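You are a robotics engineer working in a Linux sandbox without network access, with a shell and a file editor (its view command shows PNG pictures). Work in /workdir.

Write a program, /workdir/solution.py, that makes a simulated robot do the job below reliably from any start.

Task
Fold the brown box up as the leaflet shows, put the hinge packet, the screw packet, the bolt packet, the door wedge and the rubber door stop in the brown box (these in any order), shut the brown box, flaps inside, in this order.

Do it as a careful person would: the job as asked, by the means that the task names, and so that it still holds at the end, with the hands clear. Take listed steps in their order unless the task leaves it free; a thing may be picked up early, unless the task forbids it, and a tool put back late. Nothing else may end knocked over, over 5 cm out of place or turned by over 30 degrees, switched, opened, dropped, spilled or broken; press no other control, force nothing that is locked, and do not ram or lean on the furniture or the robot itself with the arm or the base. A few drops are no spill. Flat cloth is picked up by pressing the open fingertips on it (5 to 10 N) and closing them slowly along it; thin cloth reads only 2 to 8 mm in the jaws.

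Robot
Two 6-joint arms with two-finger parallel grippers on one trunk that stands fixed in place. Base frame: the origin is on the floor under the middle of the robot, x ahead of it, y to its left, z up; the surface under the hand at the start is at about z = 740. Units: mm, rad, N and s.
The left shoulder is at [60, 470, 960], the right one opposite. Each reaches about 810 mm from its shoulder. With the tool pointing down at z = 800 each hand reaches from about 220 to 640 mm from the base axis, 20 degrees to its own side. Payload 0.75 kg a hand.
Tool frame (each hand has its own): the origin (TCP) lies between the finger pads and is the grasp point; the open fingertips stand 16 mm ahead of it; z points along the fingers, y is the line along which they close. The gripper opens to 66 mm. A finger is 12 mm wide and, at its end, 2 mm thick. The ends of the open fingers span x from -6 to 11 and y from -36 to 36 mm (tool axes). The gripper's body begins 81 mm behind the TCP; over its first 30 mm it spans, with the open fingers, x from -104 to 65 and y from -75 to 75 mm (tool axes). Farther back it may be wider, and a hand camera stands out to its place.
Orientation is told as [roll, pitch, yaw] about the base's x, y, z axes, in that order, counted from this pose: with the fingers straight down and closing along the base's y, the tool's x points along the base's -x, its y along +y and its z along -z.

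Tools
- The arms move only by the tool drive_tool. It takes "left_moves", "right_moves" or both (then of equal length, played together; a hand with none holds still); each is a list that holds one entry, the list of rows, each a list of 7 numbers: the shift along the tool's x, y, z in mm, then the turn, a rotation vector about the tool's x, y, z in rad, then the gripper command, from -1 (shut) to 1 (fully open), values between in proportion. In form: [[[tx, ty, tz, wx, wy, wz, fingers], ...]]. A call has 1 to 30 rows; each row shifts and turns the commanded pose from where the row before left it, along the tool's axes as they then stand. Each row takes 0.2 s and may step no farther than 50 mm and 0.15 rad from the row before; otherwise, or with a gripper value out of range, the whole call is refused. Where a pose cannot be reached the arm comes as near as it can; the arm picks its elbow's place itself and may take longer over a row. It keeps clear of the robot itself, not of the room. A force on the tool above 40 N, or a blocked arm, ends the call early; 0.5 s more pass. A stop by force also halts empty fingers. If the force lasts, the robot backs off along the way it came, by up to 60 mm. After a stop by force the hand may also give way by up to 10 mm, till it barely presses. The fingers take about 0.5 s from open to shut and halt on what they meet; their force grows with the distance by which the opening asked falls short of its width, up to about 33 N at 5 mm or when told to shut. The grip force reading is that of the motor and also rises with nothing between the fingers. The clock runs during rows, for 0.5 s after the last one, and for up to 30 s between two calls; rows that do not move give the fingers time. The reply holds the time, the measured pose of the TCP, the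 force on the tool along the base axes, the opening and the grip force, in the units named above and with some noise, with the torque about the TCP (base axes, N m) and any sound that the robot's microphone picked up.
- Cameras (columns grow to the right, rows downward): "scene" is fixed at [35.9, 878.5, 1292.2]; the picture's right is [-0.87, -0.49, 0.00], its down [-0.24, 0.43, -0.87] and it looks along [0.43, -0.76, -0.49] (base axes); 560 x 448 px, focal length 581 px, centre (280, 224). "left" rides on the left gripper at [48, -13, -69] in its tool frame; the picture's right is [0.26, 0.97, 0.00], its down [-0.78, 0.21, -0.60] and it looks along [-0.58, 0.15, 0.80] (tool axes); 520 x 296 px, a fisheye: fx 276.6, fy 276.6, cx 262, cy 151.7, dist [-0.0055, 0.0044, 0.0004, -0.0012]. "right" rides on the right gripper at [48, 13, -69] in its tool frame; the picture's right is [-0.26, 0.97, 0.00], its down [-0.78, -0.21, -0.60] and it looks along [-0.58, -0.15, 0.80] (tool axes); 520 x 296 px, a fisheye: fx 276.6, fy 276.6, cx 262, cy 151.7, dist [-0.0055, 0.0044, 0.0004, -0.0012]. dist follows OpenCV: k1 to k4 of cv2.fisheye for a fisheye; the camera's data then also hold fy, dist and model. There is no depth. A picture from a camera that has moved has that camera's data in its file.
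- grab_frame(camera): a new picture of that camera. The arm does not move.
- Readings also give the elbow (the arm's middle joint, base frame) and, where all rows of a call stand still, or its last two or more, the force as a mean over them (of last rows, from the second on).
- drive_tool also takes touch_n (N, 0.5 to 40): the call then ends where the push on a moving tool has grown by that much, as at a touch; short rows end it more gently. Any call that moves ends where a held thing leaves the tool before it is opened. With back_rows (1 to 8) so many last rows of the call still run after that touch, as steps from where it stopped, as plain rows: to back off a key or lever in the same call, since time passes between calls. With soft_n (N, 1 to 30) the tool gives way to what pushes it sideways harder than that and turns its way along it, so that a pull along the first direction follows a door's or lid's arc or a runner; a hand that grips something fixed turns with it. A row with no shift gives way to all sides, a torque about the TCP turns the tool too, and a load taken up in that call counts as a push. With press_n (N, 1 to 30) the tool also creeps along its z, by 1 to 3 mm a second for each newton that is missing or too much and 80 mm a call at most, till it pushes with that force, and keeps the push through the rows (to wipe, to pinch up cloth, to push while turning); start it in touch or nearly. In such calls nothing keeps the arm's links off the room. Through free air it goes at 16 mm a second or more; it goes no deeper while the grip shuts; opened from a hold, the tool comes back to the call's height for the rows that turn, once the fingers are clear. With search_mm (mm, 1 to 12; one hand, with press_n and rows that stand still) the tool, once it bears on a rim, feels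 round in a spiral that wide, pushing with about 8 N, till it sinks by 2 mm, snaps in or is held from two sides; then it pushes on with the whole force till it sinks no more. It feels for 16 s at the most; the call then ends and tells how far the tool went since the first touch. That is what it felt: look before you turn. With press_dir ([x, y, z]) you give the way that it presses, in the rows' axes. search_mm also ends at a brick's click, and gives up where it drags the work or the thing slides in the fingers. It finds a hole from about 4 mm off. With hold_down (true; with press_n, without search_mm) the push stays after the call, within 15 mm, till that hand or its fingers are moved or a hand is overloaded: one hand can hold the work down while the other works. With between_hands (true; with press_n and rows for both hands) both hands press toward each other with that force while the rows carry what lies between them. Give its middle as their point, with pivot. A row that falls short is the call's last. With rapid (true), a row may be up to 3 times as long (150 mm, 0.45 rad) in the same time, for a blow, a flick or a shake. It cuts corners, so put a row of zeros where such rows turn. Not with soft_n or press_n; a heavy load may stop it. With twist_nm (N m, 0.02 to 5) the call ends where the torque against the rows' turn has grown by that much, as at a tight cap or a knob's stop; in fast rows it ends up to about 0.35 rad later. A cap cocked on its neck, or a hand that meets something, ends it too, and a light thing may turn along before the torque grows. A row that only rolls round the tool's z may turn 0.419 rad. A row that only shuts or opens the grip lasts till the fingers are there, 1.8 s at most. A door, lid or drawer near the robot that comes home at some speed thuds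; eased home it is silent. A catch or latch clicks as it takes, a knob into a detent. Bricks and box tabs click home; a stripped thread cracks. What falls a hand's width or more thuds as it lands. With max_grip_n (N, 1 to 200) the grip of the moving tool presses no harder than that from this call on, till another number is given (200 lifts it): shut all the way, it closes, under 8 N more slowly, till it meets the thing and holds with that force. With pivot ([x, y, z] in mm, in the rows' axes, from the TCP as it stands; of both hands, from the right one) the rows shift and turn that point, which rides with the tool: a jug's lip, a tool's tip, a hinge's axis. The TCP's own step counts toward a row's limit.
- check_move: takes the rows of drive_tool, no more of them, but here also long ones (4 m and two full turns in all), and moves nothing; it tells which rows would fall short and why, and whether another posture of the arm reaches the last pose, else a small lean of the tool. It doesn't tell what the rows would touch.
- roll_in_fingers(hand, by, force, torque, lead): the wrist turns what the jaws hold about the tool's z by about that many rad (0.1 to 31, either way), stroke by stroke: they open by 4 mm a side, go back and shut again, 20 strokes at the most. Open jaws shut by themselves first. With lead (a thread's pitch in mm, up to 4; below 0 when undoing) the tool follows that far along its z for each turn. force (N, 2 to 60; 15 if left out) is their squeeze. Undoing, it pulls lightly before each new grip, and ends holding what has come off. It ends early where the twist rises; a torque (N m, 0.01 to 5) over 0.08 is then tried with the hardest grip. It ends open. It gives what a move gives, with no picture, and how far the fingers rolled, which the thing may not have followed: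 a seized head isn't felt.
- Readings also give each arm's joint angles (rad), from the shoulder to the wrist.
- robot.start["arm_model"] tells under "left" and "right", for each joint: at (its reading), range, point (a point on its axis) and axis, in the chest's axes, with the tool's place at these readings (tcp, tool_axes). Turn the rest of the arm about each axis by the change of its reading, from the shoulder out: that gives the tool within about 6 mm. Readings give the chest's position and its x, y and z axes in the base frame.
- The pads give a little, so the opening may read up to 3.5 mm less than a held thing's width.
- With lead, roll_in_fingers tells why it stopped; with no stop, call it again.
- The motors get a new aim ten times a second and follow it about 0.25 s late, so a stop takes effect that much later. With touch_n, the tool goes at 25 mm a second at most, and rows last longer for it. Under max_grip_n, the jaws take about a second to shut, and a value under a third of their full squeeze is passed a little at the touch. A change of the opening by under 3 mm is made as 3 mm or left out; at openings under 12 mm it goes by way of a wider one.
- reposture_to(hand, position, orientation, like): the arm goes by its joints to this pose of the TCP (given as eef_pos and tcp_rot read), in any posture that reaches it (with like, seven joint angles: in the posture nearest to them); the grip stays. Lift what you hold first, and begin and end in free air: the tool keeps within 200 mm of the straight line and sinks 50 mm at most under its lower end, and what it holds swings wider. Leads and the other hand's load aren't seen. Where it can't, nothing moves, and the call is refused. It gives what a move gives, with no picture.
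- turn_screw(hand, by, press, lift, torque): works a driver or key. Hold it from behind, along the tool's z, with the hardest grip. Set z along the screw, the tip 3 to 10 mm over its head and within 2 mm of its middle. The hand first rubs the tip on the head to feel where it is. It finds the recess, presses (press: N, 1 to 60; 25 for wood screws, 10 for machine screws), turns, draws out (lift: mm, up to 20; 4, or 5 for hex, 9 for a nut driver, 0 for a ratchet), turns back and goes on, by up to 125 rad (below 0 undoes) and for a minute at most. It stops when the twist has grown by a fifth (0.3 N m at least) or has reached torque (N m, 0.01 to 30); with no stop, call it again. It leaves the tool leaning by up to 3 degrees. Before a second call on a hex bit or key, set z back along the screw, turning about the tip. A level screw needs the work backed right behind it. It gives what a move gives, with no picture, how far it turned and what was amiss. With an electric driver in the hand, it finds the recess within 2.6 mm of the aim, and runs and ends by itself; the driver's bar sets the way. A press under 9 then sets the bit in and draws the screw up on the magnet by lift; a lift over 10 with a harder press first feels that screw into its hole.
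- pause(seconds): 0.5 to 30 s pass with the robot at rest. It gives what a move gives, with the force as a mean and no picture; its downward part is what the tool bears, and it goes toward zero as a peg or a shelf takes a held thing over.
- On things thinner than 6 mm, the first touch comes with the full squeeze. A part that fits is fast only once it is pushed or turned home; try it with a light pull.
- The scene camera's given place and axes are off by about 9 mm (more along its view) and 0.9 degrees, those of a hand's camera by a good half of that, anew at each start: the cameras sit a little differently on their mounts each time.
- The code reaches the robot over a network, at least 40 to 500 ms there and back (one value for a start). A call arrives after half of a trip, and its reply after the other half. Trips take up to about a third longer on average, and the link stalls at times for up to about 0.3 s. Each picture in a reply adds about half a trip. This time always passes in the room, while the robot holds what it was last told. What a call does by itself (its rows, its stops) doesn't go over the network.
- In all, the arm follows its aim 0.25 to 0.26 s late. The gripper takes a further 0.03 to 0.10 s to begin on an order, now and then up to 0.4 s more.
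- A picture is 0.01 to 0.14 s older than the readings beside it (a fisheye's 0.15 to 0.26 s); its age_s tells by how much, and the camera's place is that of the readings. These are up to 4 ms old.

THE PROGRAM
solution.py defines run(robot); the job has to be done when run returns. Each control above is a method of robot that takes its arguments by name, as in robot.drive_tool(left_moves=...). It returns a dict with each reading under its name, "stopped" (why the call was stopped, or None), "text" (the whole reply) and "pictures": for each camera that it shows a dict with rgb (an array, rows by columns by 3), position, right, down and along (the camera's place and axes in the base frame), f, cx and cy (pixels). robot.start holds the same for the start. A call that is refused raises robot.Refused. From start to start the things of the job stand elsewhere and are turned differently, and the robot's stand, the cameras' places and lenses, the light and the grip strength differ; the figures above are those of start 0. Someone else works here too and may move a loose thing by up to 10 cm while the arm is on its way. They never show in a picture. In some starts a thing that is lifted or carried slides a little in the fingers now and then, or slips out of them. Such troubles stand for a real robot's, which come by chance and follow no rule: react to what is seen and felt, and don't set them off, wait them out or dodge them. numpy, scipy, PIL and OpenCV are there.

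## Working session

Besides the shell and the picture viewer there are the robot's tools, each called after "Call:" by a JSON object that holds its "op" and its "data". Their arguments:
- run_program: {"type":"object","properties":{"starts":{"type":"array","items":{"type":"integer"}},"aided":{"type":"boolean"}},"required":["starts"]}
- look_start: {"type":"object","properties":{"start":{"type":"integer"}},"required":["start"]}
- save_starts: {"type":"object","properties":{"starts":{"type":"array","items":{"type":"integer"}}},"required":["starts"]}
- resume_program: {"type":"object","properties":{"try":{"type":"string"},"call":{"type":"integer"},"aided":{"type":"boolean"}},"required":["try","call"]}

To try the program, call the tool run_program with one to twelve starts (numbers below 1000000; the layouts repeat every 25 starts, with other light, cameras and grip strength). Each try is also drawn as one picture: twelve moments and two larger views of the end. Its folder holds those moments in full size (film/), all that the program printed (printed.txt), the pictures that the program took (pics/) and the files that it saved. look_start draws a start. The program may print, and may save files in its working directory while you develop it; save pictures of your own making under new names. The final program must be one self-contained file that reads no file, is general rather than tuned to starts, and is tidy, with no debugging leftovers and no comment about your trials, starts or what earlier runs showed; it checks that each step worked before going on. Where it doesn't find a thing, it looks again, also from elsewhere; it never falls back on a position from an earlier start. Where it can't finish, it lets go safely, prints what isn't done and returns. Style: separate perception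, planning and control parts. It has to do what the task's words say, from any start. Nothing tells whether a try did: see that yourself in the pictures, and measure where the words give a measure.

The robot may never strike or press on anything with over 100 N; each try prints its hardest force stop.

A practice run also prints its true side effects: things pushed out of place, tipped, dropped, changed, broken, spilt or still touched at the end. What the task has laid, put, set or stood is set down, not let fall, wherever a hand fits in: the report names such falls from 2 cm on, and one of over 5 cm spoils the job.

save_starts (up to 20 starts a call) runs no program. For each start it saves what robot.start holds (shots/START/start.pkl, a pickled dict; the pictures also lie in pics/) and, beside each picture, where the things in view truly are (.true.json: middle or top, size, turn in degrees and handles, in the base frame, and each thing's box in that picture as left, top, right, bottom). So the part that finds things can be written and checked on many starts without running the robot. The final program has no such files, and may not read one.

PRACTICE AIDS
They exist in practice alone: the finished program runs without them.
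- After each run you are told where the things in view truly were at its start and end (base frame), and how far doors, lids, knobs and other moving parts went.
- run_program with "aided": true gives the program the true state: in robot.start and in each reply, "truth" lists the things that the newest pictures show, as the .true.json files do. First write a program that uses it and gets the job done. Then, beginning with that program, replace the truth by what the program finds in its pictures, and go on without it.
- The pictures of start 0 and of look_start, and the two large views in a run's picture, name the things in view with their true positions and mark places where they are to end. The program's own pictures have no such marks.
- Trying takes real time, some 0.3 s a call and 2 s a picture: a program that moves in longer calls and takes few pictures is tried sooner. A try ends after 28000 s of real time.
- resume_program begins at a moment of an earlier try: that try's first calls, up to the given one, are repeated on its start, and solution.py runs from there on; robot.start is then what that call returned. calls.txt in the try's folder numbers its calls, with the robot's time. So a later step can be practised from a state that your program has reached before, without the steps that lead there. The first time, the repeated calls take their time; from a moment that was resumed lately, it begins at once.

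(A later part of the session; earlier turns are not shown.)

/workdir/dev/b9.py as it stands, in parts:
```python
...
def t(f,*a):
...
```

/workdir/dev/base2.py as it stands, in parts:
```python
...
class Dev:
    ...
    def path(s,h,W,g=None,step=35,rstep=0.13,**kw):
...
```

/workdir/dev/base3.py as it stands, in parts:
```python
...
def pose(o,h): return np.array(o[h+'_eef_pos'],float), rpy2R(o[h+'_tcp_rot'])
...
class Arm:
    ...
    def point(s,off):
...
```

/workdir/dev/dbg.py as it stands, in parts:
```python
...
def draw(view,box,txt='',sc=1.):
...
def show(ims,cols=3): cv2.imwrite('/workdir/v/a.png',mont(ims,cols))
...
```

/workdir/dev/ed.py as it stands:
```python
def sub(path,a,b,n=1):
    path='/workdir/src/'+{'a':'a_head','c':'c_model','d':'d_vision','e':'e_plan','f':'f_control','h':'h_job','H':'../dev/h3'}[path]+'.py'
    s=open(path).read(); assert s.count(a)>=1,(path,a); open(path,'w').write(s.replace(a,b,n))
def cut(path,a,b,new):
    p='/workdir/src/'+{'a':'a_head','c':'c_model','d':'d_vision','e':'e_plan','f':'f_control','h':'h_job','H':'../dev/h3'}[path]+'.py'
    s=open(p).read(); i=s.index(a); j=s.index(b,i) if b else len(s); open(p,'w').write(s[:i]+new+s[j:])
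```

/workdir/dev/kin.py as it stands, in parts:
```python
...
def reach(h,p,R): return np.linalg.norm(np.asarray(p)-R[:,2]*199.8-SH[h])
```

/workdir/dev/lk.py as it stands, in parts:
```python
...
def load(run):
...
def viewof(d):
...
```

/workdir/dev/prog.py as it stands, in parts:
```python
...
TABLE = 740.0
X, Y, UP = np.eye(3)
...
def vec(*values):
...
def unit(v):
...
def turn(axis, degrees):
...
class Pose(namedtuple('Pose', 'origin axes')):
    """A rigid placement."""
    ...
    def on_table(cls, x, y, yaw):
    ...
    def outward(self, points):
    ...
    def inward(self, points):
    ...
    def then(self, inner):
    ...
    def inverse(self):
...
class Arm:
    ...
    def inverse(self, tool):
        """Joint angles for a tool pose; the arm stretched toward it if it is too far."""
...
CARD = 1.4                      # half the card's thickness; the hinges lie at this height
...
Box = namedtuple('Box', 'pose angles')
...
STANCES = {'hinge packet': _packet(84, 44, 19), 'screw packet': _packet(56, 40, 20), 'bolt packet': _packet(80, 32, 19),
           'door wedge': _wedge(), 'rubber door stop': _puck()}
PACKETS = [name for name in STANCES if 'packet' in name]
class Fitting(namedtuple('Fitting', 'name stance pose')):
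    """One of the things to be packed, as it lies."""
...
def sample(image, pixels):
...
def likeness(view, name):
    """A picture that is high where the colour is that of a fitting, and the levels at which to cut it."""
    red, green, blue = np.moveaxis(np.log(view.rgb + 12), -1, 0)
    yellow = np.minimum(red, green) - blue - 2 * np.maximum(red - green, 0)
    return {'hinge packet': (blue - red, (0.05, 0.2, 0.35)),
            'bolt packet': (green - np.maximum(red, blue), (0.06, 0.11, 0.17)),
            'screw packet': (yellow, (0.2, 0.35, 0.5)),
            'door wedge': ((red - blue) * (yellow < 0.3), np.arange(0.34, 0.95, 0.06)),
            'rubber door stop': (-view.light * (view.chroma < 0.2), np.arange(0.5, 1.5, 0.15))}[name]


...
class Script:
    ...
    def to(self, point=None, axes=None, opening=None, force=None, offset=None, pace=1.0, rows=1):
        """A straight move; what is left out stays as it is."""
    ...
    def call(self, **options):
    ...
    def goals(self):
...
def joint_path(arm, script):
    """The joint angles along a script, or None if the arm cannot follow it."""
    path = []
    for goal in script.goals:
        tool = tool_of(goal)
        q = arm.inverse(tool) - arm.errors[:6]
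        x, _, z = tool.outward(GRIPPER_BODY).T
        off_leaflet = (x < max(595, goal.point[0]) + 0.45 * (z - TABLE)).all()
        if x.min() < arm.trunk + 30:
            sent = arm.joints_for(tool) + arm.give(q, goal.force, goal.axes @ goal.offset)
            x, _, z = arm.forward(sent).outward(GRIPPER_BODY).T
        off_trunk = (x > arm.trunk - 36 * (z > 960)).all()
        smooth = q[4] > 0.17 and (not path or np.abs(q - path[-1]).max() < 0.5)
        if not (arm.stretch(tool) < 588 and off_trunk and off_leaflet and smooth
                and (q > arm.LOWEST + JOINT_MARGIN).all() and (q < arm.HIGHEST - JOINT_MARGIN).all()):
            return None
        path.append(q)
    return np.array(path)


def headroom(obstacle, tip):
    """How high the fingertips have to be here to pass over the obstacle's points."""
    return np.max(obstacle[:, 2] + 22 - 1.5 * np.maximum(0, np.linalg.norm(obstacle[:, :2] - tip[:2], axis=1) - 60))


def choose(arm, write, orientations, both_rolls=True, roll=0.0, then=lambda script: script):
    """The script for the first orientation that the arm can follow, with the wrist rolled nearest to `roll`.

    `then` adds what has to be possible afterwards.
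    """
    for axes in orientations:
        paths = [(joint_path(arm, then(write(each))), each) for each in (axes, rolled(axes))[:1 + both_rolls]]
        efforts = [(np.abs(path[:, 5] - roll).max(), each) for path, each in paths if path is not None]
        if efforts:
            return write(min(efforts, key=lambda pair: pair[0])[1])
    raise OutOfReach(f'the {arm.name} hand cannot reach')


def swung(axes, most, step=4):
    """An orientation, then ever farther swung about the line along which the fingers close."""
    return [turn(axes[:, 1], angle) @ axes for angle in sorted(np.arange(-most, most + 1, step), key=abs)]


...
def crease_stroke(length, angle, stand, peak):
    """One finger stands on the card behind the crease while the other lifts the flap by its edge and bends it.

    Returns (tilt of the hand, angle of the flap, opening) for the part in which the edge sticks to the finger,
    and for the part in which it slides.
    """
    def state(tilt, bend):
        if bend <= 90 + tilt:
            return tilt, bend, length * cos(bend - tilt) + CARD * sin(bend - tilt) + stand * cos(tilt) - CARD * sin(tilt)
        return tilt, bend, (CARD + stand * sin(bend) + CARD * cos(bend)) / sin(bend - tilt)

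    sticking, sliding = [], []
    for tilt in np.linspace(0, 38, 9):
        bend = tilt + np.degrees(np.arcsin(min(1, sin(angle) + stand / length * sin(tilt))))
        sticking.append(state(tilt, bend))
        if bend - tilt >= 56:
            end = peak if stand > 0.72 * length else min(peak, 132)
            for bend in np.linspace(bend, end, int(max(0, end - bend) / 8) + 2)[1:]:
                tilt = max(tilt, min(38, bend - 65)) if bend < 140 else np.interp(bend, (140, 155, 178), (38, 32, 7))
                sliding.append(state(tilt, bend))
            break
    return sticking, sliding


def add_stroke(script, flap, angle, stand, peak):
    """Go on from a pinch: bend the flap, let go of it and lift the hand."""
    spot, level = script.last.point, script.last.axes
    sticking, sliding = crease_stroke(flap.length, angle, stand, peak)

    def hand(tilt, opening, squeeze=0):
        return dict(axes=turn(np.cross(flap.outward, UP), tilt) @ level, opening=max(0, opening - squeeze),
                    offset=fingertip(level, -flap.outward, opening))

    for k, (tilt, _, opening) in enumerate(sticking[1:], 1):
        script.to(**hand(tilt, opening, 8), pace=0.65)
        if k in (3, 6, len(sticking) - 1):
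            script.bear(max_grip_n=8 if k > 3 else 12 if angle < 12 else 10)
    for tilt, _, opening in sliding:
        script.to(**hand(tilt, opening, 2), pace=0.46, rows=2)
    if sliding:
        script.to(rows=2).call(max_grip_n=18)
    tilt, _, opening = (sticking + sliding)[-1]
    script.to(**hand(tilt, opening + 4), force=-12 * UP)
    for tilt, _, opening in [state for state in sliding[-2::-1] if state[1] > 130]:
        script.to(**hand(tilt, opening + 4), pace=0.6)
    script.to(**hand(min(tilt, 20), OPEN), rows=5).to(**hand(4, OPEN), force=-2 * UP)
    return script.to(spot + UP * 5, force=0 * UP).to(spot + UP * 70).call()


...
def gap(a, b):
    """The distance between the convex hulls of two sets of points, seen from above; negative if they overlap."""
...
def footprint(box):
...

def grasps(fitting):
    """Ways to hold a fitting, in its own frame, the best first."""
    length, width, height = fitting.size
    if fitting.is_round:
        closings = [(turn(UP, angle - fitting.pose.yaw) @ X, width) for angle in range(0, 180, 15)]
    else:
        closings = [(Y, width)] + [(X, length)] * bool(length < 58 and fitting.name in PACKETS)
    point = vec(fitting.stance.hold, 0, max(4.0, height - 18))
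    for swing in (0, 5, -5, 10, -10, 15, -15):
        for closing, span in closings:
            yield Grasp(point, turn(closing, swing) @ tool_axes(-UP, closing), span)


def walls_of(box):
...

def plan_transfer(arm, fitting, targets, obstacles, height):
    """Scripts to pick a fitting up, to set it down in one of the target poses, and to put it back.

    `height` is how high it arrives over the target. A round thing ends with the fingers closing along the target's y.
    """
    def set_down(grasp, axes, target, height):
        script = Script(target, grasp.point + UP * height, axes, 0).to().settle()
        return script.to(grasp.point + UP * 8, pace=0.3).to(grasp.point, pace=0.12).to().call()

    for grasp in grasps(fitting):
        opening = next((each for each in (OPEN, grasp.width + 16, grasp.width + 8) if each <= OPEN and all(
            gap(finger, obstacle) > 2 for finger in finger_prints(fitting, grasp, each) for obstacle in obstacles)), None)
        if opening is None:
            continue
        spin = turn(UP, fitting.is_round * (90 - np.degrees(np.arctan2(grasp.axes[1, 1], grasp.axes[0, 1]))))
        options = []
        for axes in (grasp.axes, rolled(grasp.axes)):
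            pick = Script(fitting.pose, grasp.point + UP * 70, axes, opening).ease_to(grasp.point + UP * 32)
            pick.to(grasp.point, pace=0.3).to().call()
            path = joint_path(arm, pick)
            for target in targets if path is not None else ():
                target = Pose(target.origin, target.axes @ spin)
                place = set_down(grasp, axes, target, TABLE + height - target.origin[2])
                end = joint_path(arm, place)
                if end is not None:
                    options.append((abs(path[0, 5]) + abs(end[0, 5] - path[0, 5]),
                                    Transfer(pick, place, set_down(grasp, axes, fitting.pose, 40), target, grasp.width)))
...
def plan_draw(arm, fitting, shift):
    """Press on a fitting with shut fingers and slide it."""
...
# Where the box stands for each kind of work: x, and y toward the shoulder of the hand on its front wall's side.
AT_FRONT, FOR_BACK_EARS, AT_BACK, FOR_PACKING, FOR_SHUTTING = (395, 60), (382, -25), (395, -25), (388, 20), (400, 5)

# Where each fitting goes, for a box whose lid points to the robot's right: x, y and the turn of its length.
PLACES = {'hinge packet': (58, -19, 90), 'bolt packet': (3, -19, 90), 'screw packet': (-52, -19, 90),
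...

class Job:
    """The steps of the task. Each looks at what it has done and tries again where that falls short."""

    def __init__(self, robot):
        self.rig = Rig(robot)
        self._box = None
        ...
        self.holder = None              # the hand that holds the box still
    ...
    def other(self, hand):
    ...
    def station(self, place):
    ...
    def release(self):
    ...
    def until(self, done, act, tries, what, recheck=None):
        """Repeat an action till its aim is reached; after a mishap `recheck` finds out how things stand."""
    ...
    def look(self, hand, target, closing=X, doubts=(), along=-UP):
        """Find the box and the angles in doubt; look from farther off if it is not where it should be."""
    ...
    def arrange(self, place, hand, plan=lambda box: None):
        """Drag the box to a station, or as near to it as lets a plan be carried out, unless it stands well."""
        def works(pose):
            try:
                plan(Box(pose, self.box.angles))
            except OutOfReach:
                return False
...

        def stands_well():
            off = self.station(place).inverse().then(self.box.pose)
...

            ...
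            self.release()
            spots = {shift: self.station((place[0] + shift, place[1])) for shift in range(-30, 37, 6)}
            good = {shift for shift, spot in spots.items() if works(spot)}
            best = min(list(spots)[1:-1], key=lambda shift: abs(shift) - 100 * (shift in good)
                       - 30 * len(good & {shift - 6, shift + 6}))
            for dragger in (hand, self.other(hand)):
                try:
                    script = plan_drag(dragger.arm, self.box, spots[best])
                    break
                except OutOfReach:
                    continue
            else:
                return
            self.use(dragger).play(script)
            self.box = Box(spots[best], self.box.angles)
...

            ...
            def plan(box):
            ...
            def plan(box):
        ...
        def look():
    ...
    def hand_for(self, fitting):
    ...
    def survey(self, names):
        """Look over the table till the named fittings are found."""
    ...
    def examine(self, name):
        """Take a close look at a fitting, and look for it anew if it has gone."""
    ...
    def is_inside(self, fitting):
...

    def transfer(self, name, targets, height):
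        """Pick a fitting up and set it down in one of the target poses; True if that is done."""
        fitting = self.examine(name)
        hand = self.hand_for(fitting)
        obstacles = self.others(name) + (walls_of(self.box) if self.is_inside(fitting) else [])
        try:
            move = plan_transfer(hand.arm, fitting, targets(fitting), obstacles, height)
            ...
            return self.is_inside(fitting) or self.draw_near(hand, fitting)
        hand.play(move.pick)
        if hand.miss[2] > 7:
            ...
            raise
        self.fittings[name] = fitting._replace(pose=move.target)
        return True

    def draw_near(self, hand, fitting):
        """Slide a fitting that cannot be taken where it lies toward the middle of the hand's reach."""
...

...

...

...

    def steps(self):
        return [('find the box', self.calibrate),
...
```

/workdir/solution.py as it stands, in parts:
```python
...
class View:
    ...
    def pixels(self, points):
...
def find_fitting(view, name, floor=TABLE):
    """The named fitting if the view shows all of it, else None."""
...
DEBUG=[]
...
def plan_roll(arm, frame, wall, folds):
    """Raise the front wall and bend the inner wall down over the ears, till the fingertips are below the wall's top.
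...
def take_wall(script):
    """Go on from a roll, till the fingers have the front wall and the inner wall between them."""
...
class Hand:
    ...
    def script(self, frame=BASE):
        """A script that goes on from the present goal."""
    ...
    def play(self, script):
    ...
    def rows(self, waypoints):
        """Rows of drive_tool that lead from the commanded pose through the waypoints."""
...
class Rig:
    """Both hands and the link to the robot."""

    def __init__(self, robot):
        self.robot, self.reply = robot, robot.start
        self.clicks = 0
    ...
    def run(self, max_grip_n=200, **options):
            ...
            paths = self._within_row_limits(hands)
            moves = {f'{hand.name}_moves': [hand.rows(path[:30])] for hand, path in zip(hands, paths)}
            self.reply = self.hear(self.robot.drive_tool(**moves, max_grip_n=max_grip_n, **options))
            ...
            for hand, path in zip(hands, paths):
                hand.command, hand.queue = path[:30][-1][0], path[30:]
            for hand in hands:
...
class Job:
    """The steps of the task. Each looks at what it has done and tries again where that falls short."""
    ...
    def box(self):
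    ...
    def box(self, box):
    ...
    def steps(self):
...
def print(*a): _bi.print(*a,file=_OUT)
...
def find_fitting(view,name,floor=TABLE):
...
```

View /workdir/v/a.png

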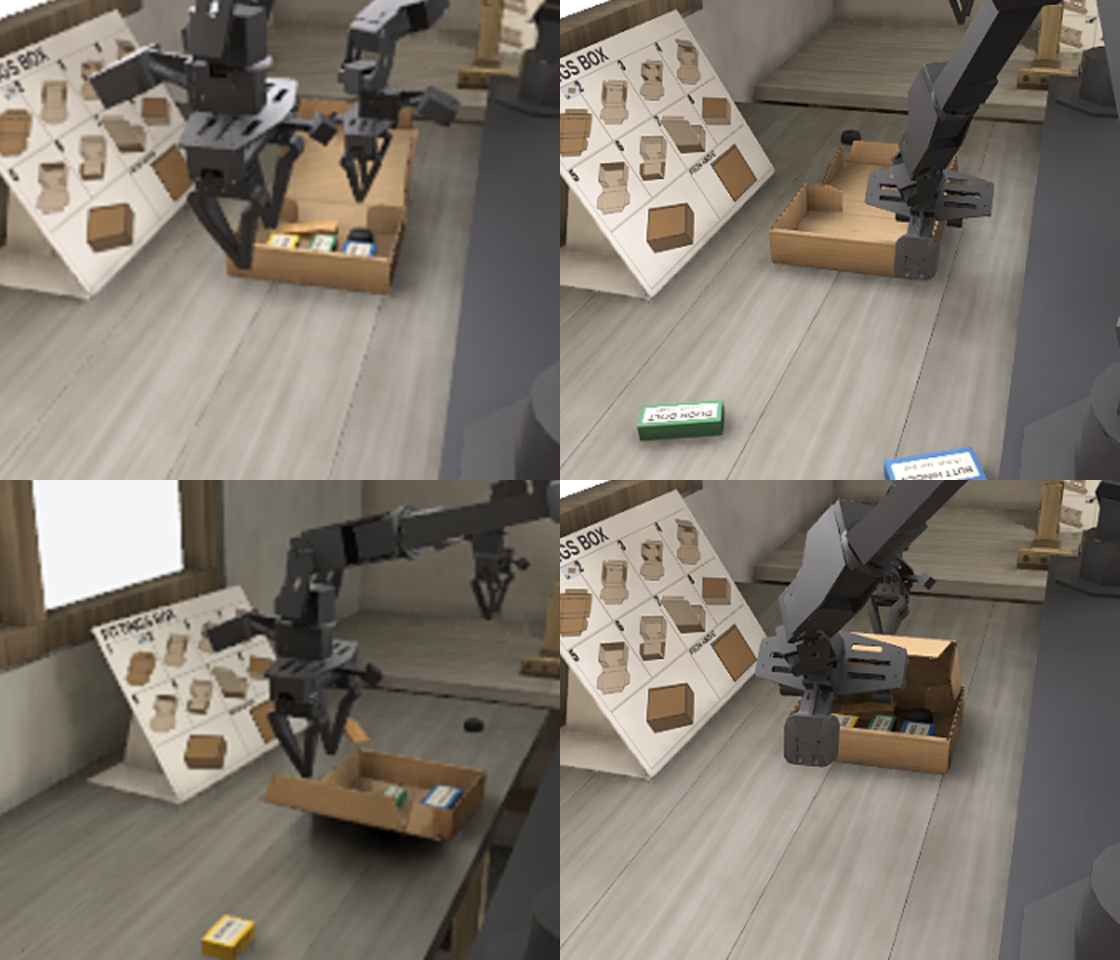

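```bash
cd /workdir/dev; python3 lg.py 063_start2 266 315 rm | grep -v "^[0-9]* $" | cut -c1-130; for s in 13 17 21 4 7; do n=$(sed -n '/== 5/,$p' ../runs/063_start$s/out.txt | grep -v "\*" | grep " l " | head -1 | awk '{print $1}'); python3 lg.py 063_start$s $((n+1)) $((n+12)) lm | grep -v "^[0-9]* $" | grep -v "z\[.* 3[0-9]\]" | head -5| cut -c1-100; echo; done
```

```text
266 r [-59 -312 229] [-59 -376 228] z[-0 1] F[6 2 0] w64.5 g0 
269 r [-59 -184 174] [6 -185 175] z[0 -0] F[-6 -5 -1] w64.5 g0 
270 look [399.6 -56.7 740.1] 0 {}
271 r [-1 -198 19] [-1 -198 19] z[-0 38] F[-4 -1 3] w0.0 g22 
272 r [6 -115 74] [6 -134 71] z[0 7] F[-5 -7 1] w18.6 g0 
273 r [5 -63 81] [5 -128 81] z[1 -0] F[-6 -6 2] w65.4 g0 
274 r [5 -48 42] [5 -114 42] z[1 -0] F[3 8 8] w66.0 g0 
275 r [2 -54 14] [2 -86 14] z[0 -0] F[0 1 5] w31.9 g1 
278 r [1 -52 4] [1 -93 10] z[0 -8] F[-5 -6 12] w41.2 g11 
279 r [1 -56 7] [1 -92 6] z[0 1] F[5 5 3] w36.0 g25 
280 r [5 -50 4] [5 -91 11] z[1 -9] F[-7 -8 15] w42.2 g3 
281 r [5 -67 15] [5 -70 15] z[1 2] F[4 2 12] w2.8 g28 
282 r [5 -66 15] [5 -69 15] z[1 -3] F[-4 -4 18] w2.5 g28 
283 r [5 -66 15] [5 -69 15] z[1 -3] F[-6 -4 18] w2.8 g16 
284 r [4 -52 15] [4 -88 17] z[1 -4] F[-0 -0 -1] w35.6 g0 
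285 r [2 -56 76] [2 -91 79] z[1 -4] F[-1 0 -3] w35.6 g0 
286 r [-57 -125 194] [9 -126 195] z[0 0] F[4 4 0] w66.0 g0 
287 look [405.7 -27.  740. ] 0 {'front wall': 51, 'wall top': 32, 'inner wall': 13}
288 r [133 -0 70] [89 -1 63] z[9 12] F[-1 -0 2] w44.0 g0 
289 r [131 0 68] [88 -0 61] z[8 12] F[0 0 2] w44.0 g0 
290 r [110 -0 24] [107 -0 24] z[8 12] F[5 4 2] w2.8 g28 
291 r [120 -33 94] [76 -33 88] z[8 12] F[-1 -0 -2] w43.7 g0 
292 r [46 -10 173] [-20 -9 172] z[0 -0] F[-9 -11 -2] w66.0 g0 
293 look [398.1 -55.3 740.5] -1 {}
294 r [-54 -312 230] [-53 -378 230] z[-0 0] F[5 3 1] w66.0 g0 
298 r [-60 -185 172] [6 -186 172] z[-0 0] F[-5 -3 -0] w66.0 g0 
299 look [399.6 -56.2 738.7] -1 {}
300 r [-3 -132 80] [-3 -132 80] z[-0 14] F[1 1 2] w0.0 g20 
301 r [-2 -133 78] [-2 -133 78] z[-0 14] F[-5 -3 1] w0.0 g20 
302 r [5 -48 61] [5 -113 62] z[1 -0] F[-6 -7 2] w65.4 g0 
303 r [4 -52 35] [3 -118 36] z[0 -1] F[4 7 6] w66.0 g1 
304 r [0 -57 10] [0 -89 10] z[0 -1] F[0 2 4] w32.2 g1 
307 r [1 -59 4] [1 -90 9] z[0 -9] F[-9 -8 17] w32.2 g5 
308 r [3 -75 5] [3 -83 4] z[0 1] F[5 3 4] w8.1 g28 
309 r [3 -75 4] [3 -84 5] z[0 -4] F[-4 -6 10] w8.7 g28 
310 r [3 -75 4] [3 -84 5] z[0 -4] F[-1 -2 12] w8.7 g15 
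311 r [3 -59 7] [3 -97 10] z[0 -4] F[1 0 0] w38.8 g13 
312 r [2 -60 74] [1 -99 77] z[0 -4] F[-1 -0 -3] w38.8 g13 
313 r [-58 -125 192] [8 -125 192] z[0 -0] F[5 6 -0] w65.7 g0 
314 look [400.7 -47.4 739.5] -1 {'front wall': 51, 'wall top': 36, 'inner wall': 59}
315 r [-55 -322 230] [-55 -388 230] z[0 0] F[5 1 1] w65.7 g0 
291 l [-7 -126 70] [-7 -108 72] z[-1 7] F[5 -7 2] w18.4 g0 
292 l [-9 -123 78] [-9 -58 79] z[-1 0] F[4 -6 1] w65.3 g0 
293 l [-8 -113 42] [-9 -47 42] z[-1 0] F[-3 6 9] w65.9 g0 
294 l [-8 -114 39] [-8 -48 40] z[-1 0] F[-4 8 10] w65.9 g1 
295 l [-4 -87 13] [-4 -55 13] z[-1 0] F[3 -2 6] w32.4 g2 

259 l [-3 -119 68] [-3 -103 70] z[-0 8] F[6 -8 4] w16.2 g0 
260 l [-3 -123 73] [-3 -58 73] z[-0 0] F[4 -8 2] w65.3 g0 
261 l [-3 -118 37] [-3 -52 37] z[0 -0] F[-3 5 7] w65.9 g0 
262 l [2 -85 12] [3 -53 12] z[0 -0] F[0 0 6] w31.3 g2 
266 l [2 -87 7] [2 -55 3] z[0 -8] F[6 -7 14] w31.9 g6 

276 l [-5 -123 70] [-5 -105 72] z[-1 7] F[6 -8 2] w18.5 g0 
277 l [-8 -124 75] [-8 -59 75] z[-1 0] F[6 -9 2] w65.0 g0 
278 l [-8 -119 38] [-8 -53 38] z[-1 -0] F[-1 2 8] w66.1 g2 
279 l [-5 -84 15] [-5 -51 16] z[-2 1] F[-1 3 6] w32.6 g1 
282 l [-4 -86 8] [-4 -55 4] z[-1 -8] F[6 -8 10] w31.3 g6 

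267 l [-3 -122 67] [-3 -104 70] z[0 7] F[7 -8 2] w18.6 g0 
268 l [-4 -123 72] [-4 -58 72] z[-0 0] F[5 -9 2] w65.3 g0 
269 l [-4 -119 36] [-4 -53 35] z[-0 -0] F[-2 3 10] w65.9 g0 
270 l [0 -85 11] [0 -53 12] z[0 0] F[-1 2 6] w31.9 g1 
273 l [0 -88 6] [0 -58 3] z[0 -6] F[-2 3 5] w30.5 g0 stopped in row 5 (left hand): the held thing le

263 l [-3 -128 68] [-3 -113 71] z[-0 8] F[6 -8 2] w15.4 g0 
264 l [-3 -125 80] [-3 -59 80] z[-0 -0] F[6 -7 2] w65.8 g0 
265 l [-2 -109 39] [-2 -43 39] z[-1 0] F[-4 7 8] w66.0 g0 
266 l [1 -83 12] [1 -51 12] z[-0 -0] F[1 1 6] w31.9 g1 
269 l [1 -86 7] [1 -55 4] z[-0 -7] F[-1 4 3] w31.0 g0 stopped in row 5 (left hand): the held thing l
```

```bash
cd /workdir; python3 - <<'P'
import sys; sys.path.insert(0,'dev')
from ed import *
sub('f','''    """Both hands and the link to the robot."""
''','''    """Both hands and the link to the robot."""

    ROWS = 30                   # of one call
''')
sub('f','hand.rows(path[:30])','hand.rows(path[:self.ROWS])')
sub('f','path[:30][-1][0], path[30:]','path[:self.ROWS][-1][0], path[self.ROWS:]')
P
cat > dev/x2.py <<'P'
def exp(job):
    hand=job.front; s=plan_roll(hand.arm,job.box.pose,0,13)
    k=[i for i,g in enumerate(s.steps) if isinstance(g,Call)][1]; rest=s.steps[k-7:]; s.steps=s.steps[:k-7]
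    hand.play(s); Rig.ROWS=2; s.steps=[s.steps[-1]]+rest; hand.play(s)
    Rig.ROWS=3; hand.play(take_wall(hand.script(job.box.pose)))
_steps=Job.steps
Job.steps=lambda job:_steps(job)[:5]+[('exp',lambda:exp(job))]
P
./mk.sh h3 "CHEAT=True; SPY={5:WALLS}" 063_start2 270; cat dev/x2.py >> solution.py; cat > dev/lf.py <<'P'
# lf.py run name a b : redo logged fitting searches and draw them
from lk import *
L=[(m,d) for k,m,d in load(sys.argv[1]) if k=='f' and d['name'].startswith(sys.argv[2]) and int(sys.argv[3])<=m<=int(sys.argv[4])]
ims=[]
for m,d in L[:int(sys.argv[5]) if len(sys.argv)>5 else 6]:
    v=viewof(d); f=find_fitting(v,d['name'],d['floor']); im=draw(v,None,'%d %.2f'%(m,DEBUG[-1]))
    if f: cv2.polylines(im,[cv2.convexHull(np.int32(v.pixels(f.corners)))],True,(0,255,0))
    ims.append(im)
show(ims,3)
P
cd dev; python3 lf.py 063_start7 rubber 504 540 3; cp ../v/a.png ../v/b.png;  python3 lf.py 063_start17 rubber 527 600 99; python3 - <<'P'
from lk import *
import cv2
L=[(m,d) for k,m,d in load('063_start17') if k=='f' and d['name'].startswith('rubber') and m in range(527,535)]
ims=[draw(viewof(d),None,str(m)) for m,d in L[:3]]
L=[(m,d) for k,m,d in load('063_start7') if k=='f' and d['name'].startswith('rubber') and (m in range(504,512) or m in range(535,542))]
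ims+=[draw(viewof(d),None,str(m)) for m,d in L[:6]]
show(ims,3)
P
```

```text
/workdir/runs/063_start2 call 270
```

View /workdir/v/a.png

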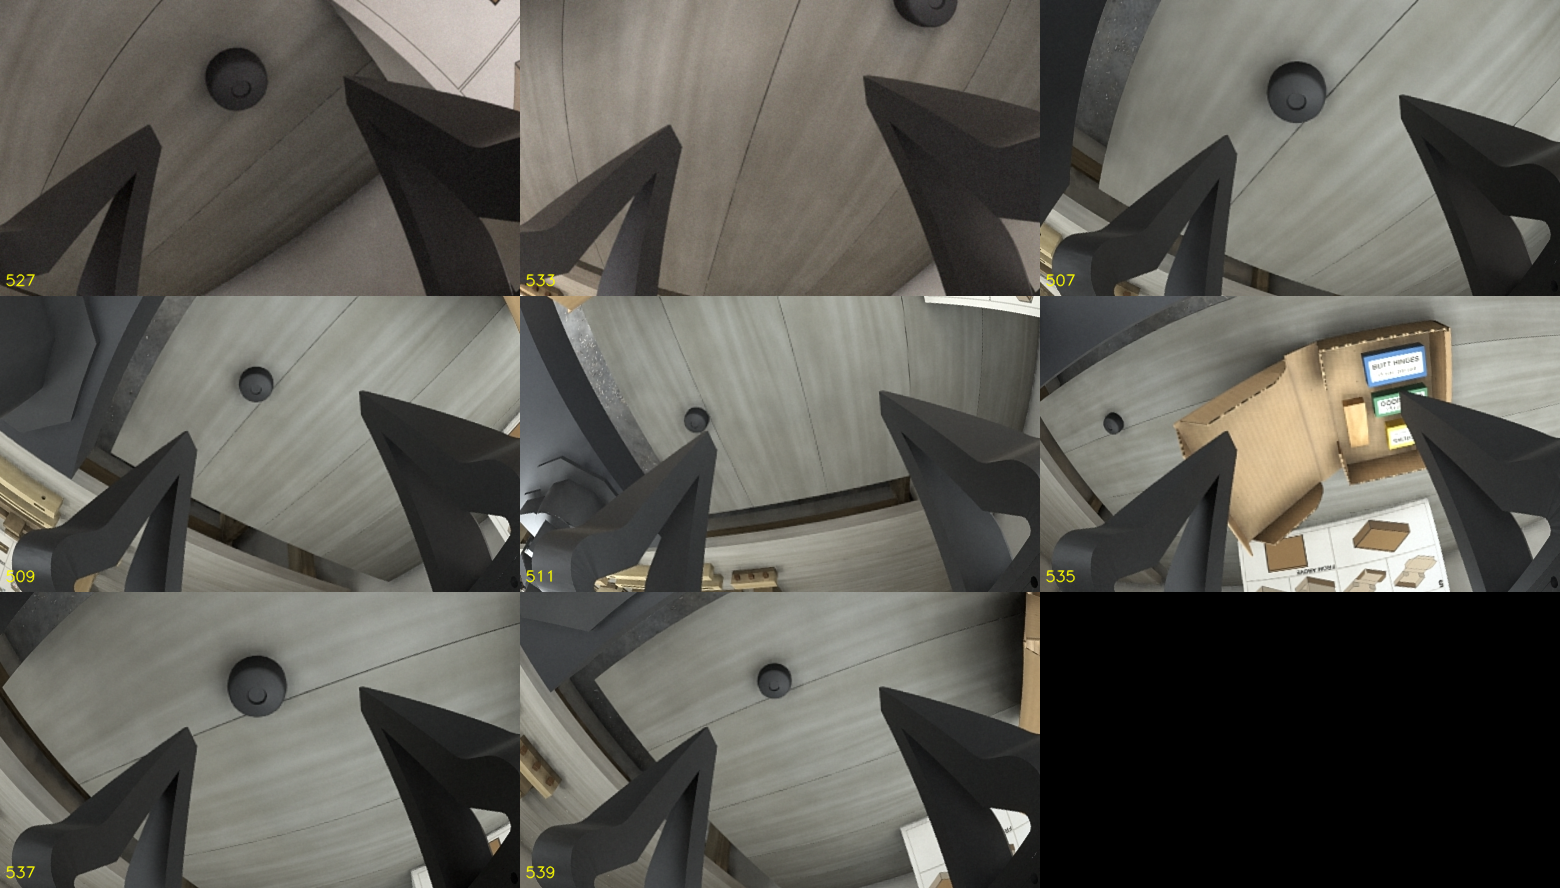

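```bash
cd /workdir; cp solution.py dev/exp_solution.py; python3 - <<'P'
import sys; sys.path.insert(0,'dev')
from ed import *
sub('d',"""            'rubber door stop': (-view.light * (view.chroma < 0.2), np.arange(0.5, 1.5, 0.15))}[name]""",
"""            'rubber door stop': (darkness * (view.chroma < 0.2), np.arange(0.3, 1.4, 0.13))}[name]""")
sub('d',"""    return {'hinge packet': (blue""","""    darkness = np.percentile(green[view.clear > 0], 70) - green
    return {'hinge packet': (blue""")
# body against the table and the lid
sub('e',"""        off_leaflet = (x < max(595, goal.point[0]) + 0.45 * (z - TABLE)).all()
""","""        off_room = (x < max(595, goal.point[0]) + 0.45 * (z - TABLE)).all() and z.min() > TABLE + 22
""")
sub('e',"off_trunk and off_leaflet and","off_trunk and off_room and")
cut('e','def headroom','def choose','''def headroom(obstacle, tip):
    """How high the fingertips have to be here for the hand to pass over the obstacle's points."""
    distance = np.linalg.norm(obstacle[:, :2] - tip[:2], axis=1)
    return np.max(obstacle[:, 2] + np.interp(distance, (60, 115, 165, 265), (22, -60, -60, -260)))


''')
sub('e','''def grasps(fitting):
    """Ways to hold a fitting, in its own frame, the best first."""''','''def grasps(fitting, lean):
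    """Ways to hold a fitting, in its own frame, with the hand leaning by no more than `lean`; the best first."""''')
sub('e',"for swing in (0, 5, -5, 10, -10, 15, -15):","for swing in sorted(range(-lean, lean + 1, 5), key=abs):")
sub('e',"def plan_transfer(arm, fitting, targets, obstacles, height):","def plan_transfer(arm, fitting, targets, obstacles, height, lean):")
sub('e',"for grasp in grasps(fitting):","for grasp in grasps(fitting, lean):")
sub('e',"pick.to(grasp.point, pace=0.3).to().call()","pick.to(grasp.point, pace=0.15).to().call(touch_n=16)")
sub('e',"""            for bend in np.linspace(bend, end""","""            for bend in np.linspace(bend, end""")
sub('e',"""    for tilt, _, opening in sliding:
        script.to(**hand(tilt, opening, 2), pace=0.46, rows=2)""","""    for tilt, _, opening in sliding:
        script.to(**hand(tilt, opening, 2), force=script.last.force * (1, 1, 0) - 16 * UP, pace=0.46, rows=2)""")
sub('h',"(388, 20), (400, 5)","(385, 5), (400, 5)")
cut('h',"# Where each fitting goes","class Job",'''# Where each fitting goes: how far toward the robot, how far toward the lid, and the turn of its length.
PLACES = {'hinge packet': (-54, -19, 90), 'bolt packet': (1, -19, 90), 'screw packet': (55, -30, 90),
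          'door wedge': (-26, 49, 0), 'rubber door stop': (56, 34, 90)}


''')
cut('h',"        def stands_well():","            for dragger in",'''        spots = {shift: self.station((place[0] + shift, place[1])) for shift in range(-30, 37, 6)}
        for _ in range(3):
            off = spots[0].inverse().then(self.box.pose)
            at_station = abs(off.origin[0]) < 32 and abs(off.origin[1]) < 22 and abs(off.yaw) < 6
            if at_station and works(self.box.pose):
                return
            good = {shift for shift, spot in spots.items() if works(spot)}
            if at_station and not good:
                return
            self.release()
            best = min(list(spots)[1:-1], key=lambda shift: abs(shift) - 100 * (shift in good)
                       - 30 * len(good & {shift - 6, shift + 6}))
''')
cut('h',"    def transfer(self","        hand.play(move.pick)",'''    def transfer(self, fitting, targets, height, lean):
        """Pick a fitting up and set it down in one of the target poses."""
        name, hand = fitting.name, self.hand_for(fitting)
        obstacles = self.others(name) + (walls_of(self.box) if self.is_inside(fitting) else [])
        move = plan_transfer(hand.arm, fitting, targets, obstacles, height, lean)
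''')
sub('h',"""        self.fittings[name] = fitting._replace(pose=move.target)
        return True
""","""        self.fittings[name] = fitting._replace(pose=move.target)
""")
cut('h',"    def draw_near","    def steps",'''    def draw_near(self, fitting):
        """Slide a fitting that cannot be taken where it lies toward the middle of the hand's reach."""
        hand = self.hand_for(fitting)
        way = unit((vec(400, 430 * hand.arm.side, 0) - fitting.pose.origin) * (1, 1, 0))
        obstacles = self.others(fitting.name) + [footprint(self.box)]
        shifts = [turn(UP, angle) @ way * length for length in (110, 70) for angle in (0, 20, -20, 40, -40)]

        def room(shift):
            swept = np.vstack([fitting.corners + shift / 3, fitting.corners + shift])
            return min(20, *(gap(swept, obstacle) for obstacle in obstacles))

        shift = max(shifts, key=room)
        hand.play(plan_draw(hand.arm, fitting, shift))
        self.fittings[fitting.name] = fitting._replace(pose=Pose(fitting.pose.origin + shift, fitting.pose.axes))
        self.examine(fitting.name)

    def work_zone(self):
        """Where the blank and the hands will be during the folding."""
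        flat = [self.box.pose] + [self.station(place) for place in (AT_FRONT, AT_BACK)]
        return np.vstack([*(footprint(Box(pose, {})) for pose in flat),
                          self.station(AT_FRONT).outward([(-20, -215, 0), (20, -215, 0)])])

    def set_aside(self, fitting, zone):
        """Move a fitting to a free spot outside a zone, from where it is easily packed."""
        side, others = self.hand_for(fitting).arm.side, self.others(fitting.name)
        spots = [Pose.on_table(x, y * side, yaw) for x in range(300, 541, 20) for y in range(320, 541, 20)
                 for yaw in ((90, -90) if fitting.name in PACKETS else (0, 180))]

        def cost(spot):
            corners = fitting._replace(pose=spot).corners
            room = min(gap(corners, zone) - 10, *(gap(corners, other) for other in others))
            return 30 * max(0, 40 - room) + np.linalg.norm(spot.origin - fitting.pose.origin)

        try:
            self.transfer(fitting, sorted(spots, key=cost)[:2], 62 if self.is_inside(fitting) else 40, 40)
        except OutOfReach:
            self.draw_near(fitting)

    def places_for(self, fitting, pose):
        """Both ways for a fitting to lie in the box: at its own place, or as near to it as the others leave room."""
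        def place(x, y, yaw):
            return Pose(vec(x * self.near, y, 2 * CARD), turn(UP, yaw))

        def cost(spot):
            corners = fitting._replace(pose=place(*spot)).corners
            beyond = max(np.abs(corners[:, 0]).max() - 88, np.abs(corners[:, 1] - 2).max() - 64)
            room = min((gap(corners, other.corners) for other in self.packed.values()), default=9)
            return 50 * (max(0, beyond) + max(0, 5 - room)) + np.linalg.norm(np.subtract(spot, own) * (1, 1, 0.2))

        own = PLACES[fitting.name]
        spots = [(x, y, yaw) for x in range(-72, 73, 6) for y in range(-48, 55, 6) for yaw in (0, 90)]
        x, y, yaw = own if cost(own) < 250 else min(spots, key=cost)
        return [pose.then(place(x, y, yaw + flip)) for flip in (0, 180)]

    def plan_packing(self, fitting, pose):
        return plan_transfer(self.hand_for(fitting).arm, fitting, self.places_for(fitting, pose), [], 62, 15)

    def clear_table(self):
        """Move the fittings that are in the way of the folding, or that could not be packed from where they lie."""
        zone = self.work_zone()

        def lies_well(name):
            fitting = self.fittings.get(name)
            if not fitting or gap(fitting.corners, zone) < 28:
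                return False
            return is_possible(self.plan_packing, fitting, self.station((FOR_PACKING[0] - 18, FOR_PACKING[1])))

        self.survey(list(STANCES))
        for name in sorted(STANCES, key=lambda name: -gap(self.fittings[name].corners, zone)):
            self.until(lambda: lies_well(name), lambda: self.set_aside(self.examine(name), zone), 6, f'moving the {name} aside')
        self.look(self.front, (0, 0, 0))

    def pack(self):
        def put(name):
            known = self.fittings.get(name)
            self.arrange(FOR_PACKING, self.front, lambda box: known and self.plan_packing(known, box.pose))
            fitting = self.examine(name)
            try:
                self.transfer(fitting, self.places_for(fitting, self.box.pose), 62, 15)
            except OutOfReach:
                if not self.is_inside(fitting):
                    return self.set_aside(fitting, footprint(self.box))
            fitting = self.fittings[name]
            view = self.look(self.hand_for(fitting), self.box.pose.inward(fitting.pose.origin) + UP * 10, Y)
            self.fittings[name] = fitting = find_fitting(view, name, TABLE + 2 * CARD) or fitting
            if self.is_inside(fitting):
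                self.packed[name] = self.fittings.pop(name)._replace(pose=self.box.pose.inverse().then(fitting.pose))

        for name in PLACES:
            self.until(lambda: name in self.packed, lambda: put(name), 8, f'packing the {name}', self.look_at_lid)

''')
cut('h',"        def works(pose):","        spots = {shift",'''        def works(pose):
            return is_possible(plan, Box(pose, self.box.angles))

''')
sub('e','''def swung(axes''','''def is_possible(plan, *arguments):
    try:
        plan(*arguments)
    except OutOfReach:
        return False
    return True


def swung(axes''')
sub('h',"""            view = self.look(self.hand_for(fitting), self""","""            view = self.look(hand, self""")
sub('h',"""            fitting = self.examine(name)
            try:
                self.transfer(fitting, self.places""","""            fitting = self.examine(name)
            hand = self.hand_for(fitting)
            try:
                self.transfer(fitting, self.places""")
P
cat src/*.py > dev/prog.py; cd dev; ls *.py | tr '\n' ' '; cat > b10.py <<'P'
from dbg import *
import json
mt=pickle.load(open('/workdir/runs/051_start12/log.pkl','rb'))[3]
class R: start=pickle.load(open('/workdir/shots/0/start.pkl','rb'))
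job=Job(R)
def lean(m): return '%.0f'%np.degrees(np.arccos(-m.place.goals[0].axes[2,2]))
for near in (1,-1):
  job.near=near
  for dx,dy in ((0,0),(-18,0),(20,0),(0,20),(0,-20)):
    P=job.station((FOR_PACKING[0]+dx,FOR_PACKING[1]+dy)); job.box=Box(P,{}); out=[]
    for name in PLACES:
        side=1 if name in PACKETS else -1; r=[]
        for yaw in (0,45,90,135):
            f=Fitting(name,STANCES[name][0],Pose.on_table(420,400*side,yaw))
            try: r.append(lean(job.plan_packing(f,P)))
            except OutOfReach: r.append('NO')
        out.append(name[:5]+' '+'/'.join(r))
    print(near,dx,dy,*out)
job.near=1; job.box=Box(job.station(AT_FRONT),{})
for x,y in ((635,-150),(619,96),(700,-200),(680,0)):
    f=Fitting('rubber door stop',STANCES['rubber door stop'][0],Pose.on_table(x,y,0)); h=job.hand_for(f); t0=time.time()
    try: print(x,y,lean(plan_transfer(h.arm,f,[Pose.on_table(540,320*h.arm.side,a) for a in (0,180)],[],40,40)),time.time()-t0)
    except OutOfReach: print(x,y,'NO',time.time()-t0)
P
python3 b10.py; python3 b9.py | grep -c NO; python3 lf.py 063_start7 rubber 504 540 6; python3 - <<'P'
from lk import *
import glob
tot=0;ok=0;bad=0
for r in sorted(glob.glob('/workdir/runs/063*')):
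    for k,m,d in pickle.load(open(r+'/log.pkl','rb'))[0]:
        if k=='f' and d['name'].startswith('rubber'):
            v=viewof(d); f=find_fitting(v,d['name'],d['floor']); T={t['name']:t for t in d['truth']}.get(d['name'])
            vis=T and sample(v.clear,v.pixels(np.array(T['centre'])+np.array([(25,0,0),(-25,0,0),(0,25,0),(0,-25,0)]))).min()>.5
            if f and (not T or np.linalg.norm(T['centre'][:2]-f.pose.origin[:2])>20): print('BAD',r[-11:],m,f.pose.origin,T and T['centre'])
            elif vis and not f: print('miss',r[-11:],m,round(DEBUG[-1],2),T['centre'])
            tot+=1; ok+=bool(f)
print(tot,ok)
P
```

```text
a1.py a2.py a3.py a4.py a5.py a6.py a7.py a8.py b1.py b10.py b2.py b3.py b4.py b5.py b6.py b7.py b8.py b9.py base0.py base1.py base2.py base3.py dbg.py e1.py e10.py e11.py e12.py e13.py e14.py e15.py e16.py e17.py e18.py e19.py e2.py e20.py e21.py e22.py e23.py e24.py e25.py e26.py e27.py e28.py e29.py e3.py e4.py e5.py e6.py e7.py e8.py e9.py ed.py exp_solution.py h1.py h2.py h3.py kin.py lay.py lf.py lg.py lk.py outl.py p2.py prim.py prog.py st1.py t.py vis0.py x1.py x2.py 1 0 0 hinge 0/0/0/0 bolt  0/0/0/0 screw 0/0/0/0 door  0/0/0/0 rubbe 0/0/0/0
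1 -18 0 hinge 0/0/0/0 bolt  0/0/0/0 screw 0/0/0/0 door  0/0/0/0 rubbe 0/0/0/0
1 20 0 hinge 5/5/5/5 bolt  0/0/0/0 screw 0/0/0/0 door  0/0/0/0 rubbe 0/0/0/0
1 0 20 hinge 0/0/0/0 bolt  0/0/0/0 screw 0/0/0/0 door  0/0/0/0 rubbe 0/0/0/0
1 0 -20 hinge 5/5/5/5 bolt  0/0/0/0 screw 0/0/0/0 door  0/0/0/0 rubbe 0/0/0/0
-1 0 0 hinge 15/15/15/15 bolt  5/5/5/5 screw 0/0/0/0 door  15/15/15/15 rubbe 0/0/0/0
-1 -18 0 hinge 10/10/10/10 bolt  0/0/0/0 screw 0/0/0/0 door  10/10/10/10 rubbe 0/0/0/0
-1 20 0 hinge NO/NO/NO/NO bolt  5/5/5/5 screw 0/0/0/0 door  NO/NO/NO/NO rubbe 0/0/0/0
-1 0 20 hinge NO/NO/NO/NO bolt  10/10/10/10 screw 5/5/5/5 door  10/10/10/10 rubbe 0/0/0/0
-1 0 -20 hinge 10/10/10/10 bolt  0/0/0/0 screw 0/0/0/0 door  NO/NO/NO/NO rubbe 0/0/0/0
635 -150 20 0.46538233757019043
619 96 25 0.5820889472961426
700 -200 30 0.6580150127410889
680 0 NO 0.8800902366638184
1
miss /063_start0 473 1.57 [464.0, -417.0, 750.0]
miss 063_start17 42 inf [642.0, -150.0, 750.0]
miss 063_start17 45 inf [642.0, -150.0, 750.0]
miss 063_start17 60 inf [642.0, -150.0, 750.0]
miss 063_start17 537 inf [642.0, -150.0, 750.0]
miss 063_start17 544 inf [642.0, -150.0, 750.0]
miss 063_start17 549 inf [642.0, -150.0, 750.0]
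miss 063_start17 576 inf [637.0, -154.0, 750.0]
miss 063_start17 583 inf [637.0, -154.0, 750.0]
miss 063_start17 588 inf [637.0, -154.0, 750.0]
miss 063_start18 68 1.63 [532.0, -321.0, 750.0]
miss /063_start7 41 6.72 [243.0, -314.0, 750.0]
miss /063_start7 59 inf [243.0, -314.0, 750.0]
miss /063_start7 518 inf [305.0, -420.0, 750.0]
miss /063_start7 548 inf [305.0, -420.0, 750.0]
112 46
```

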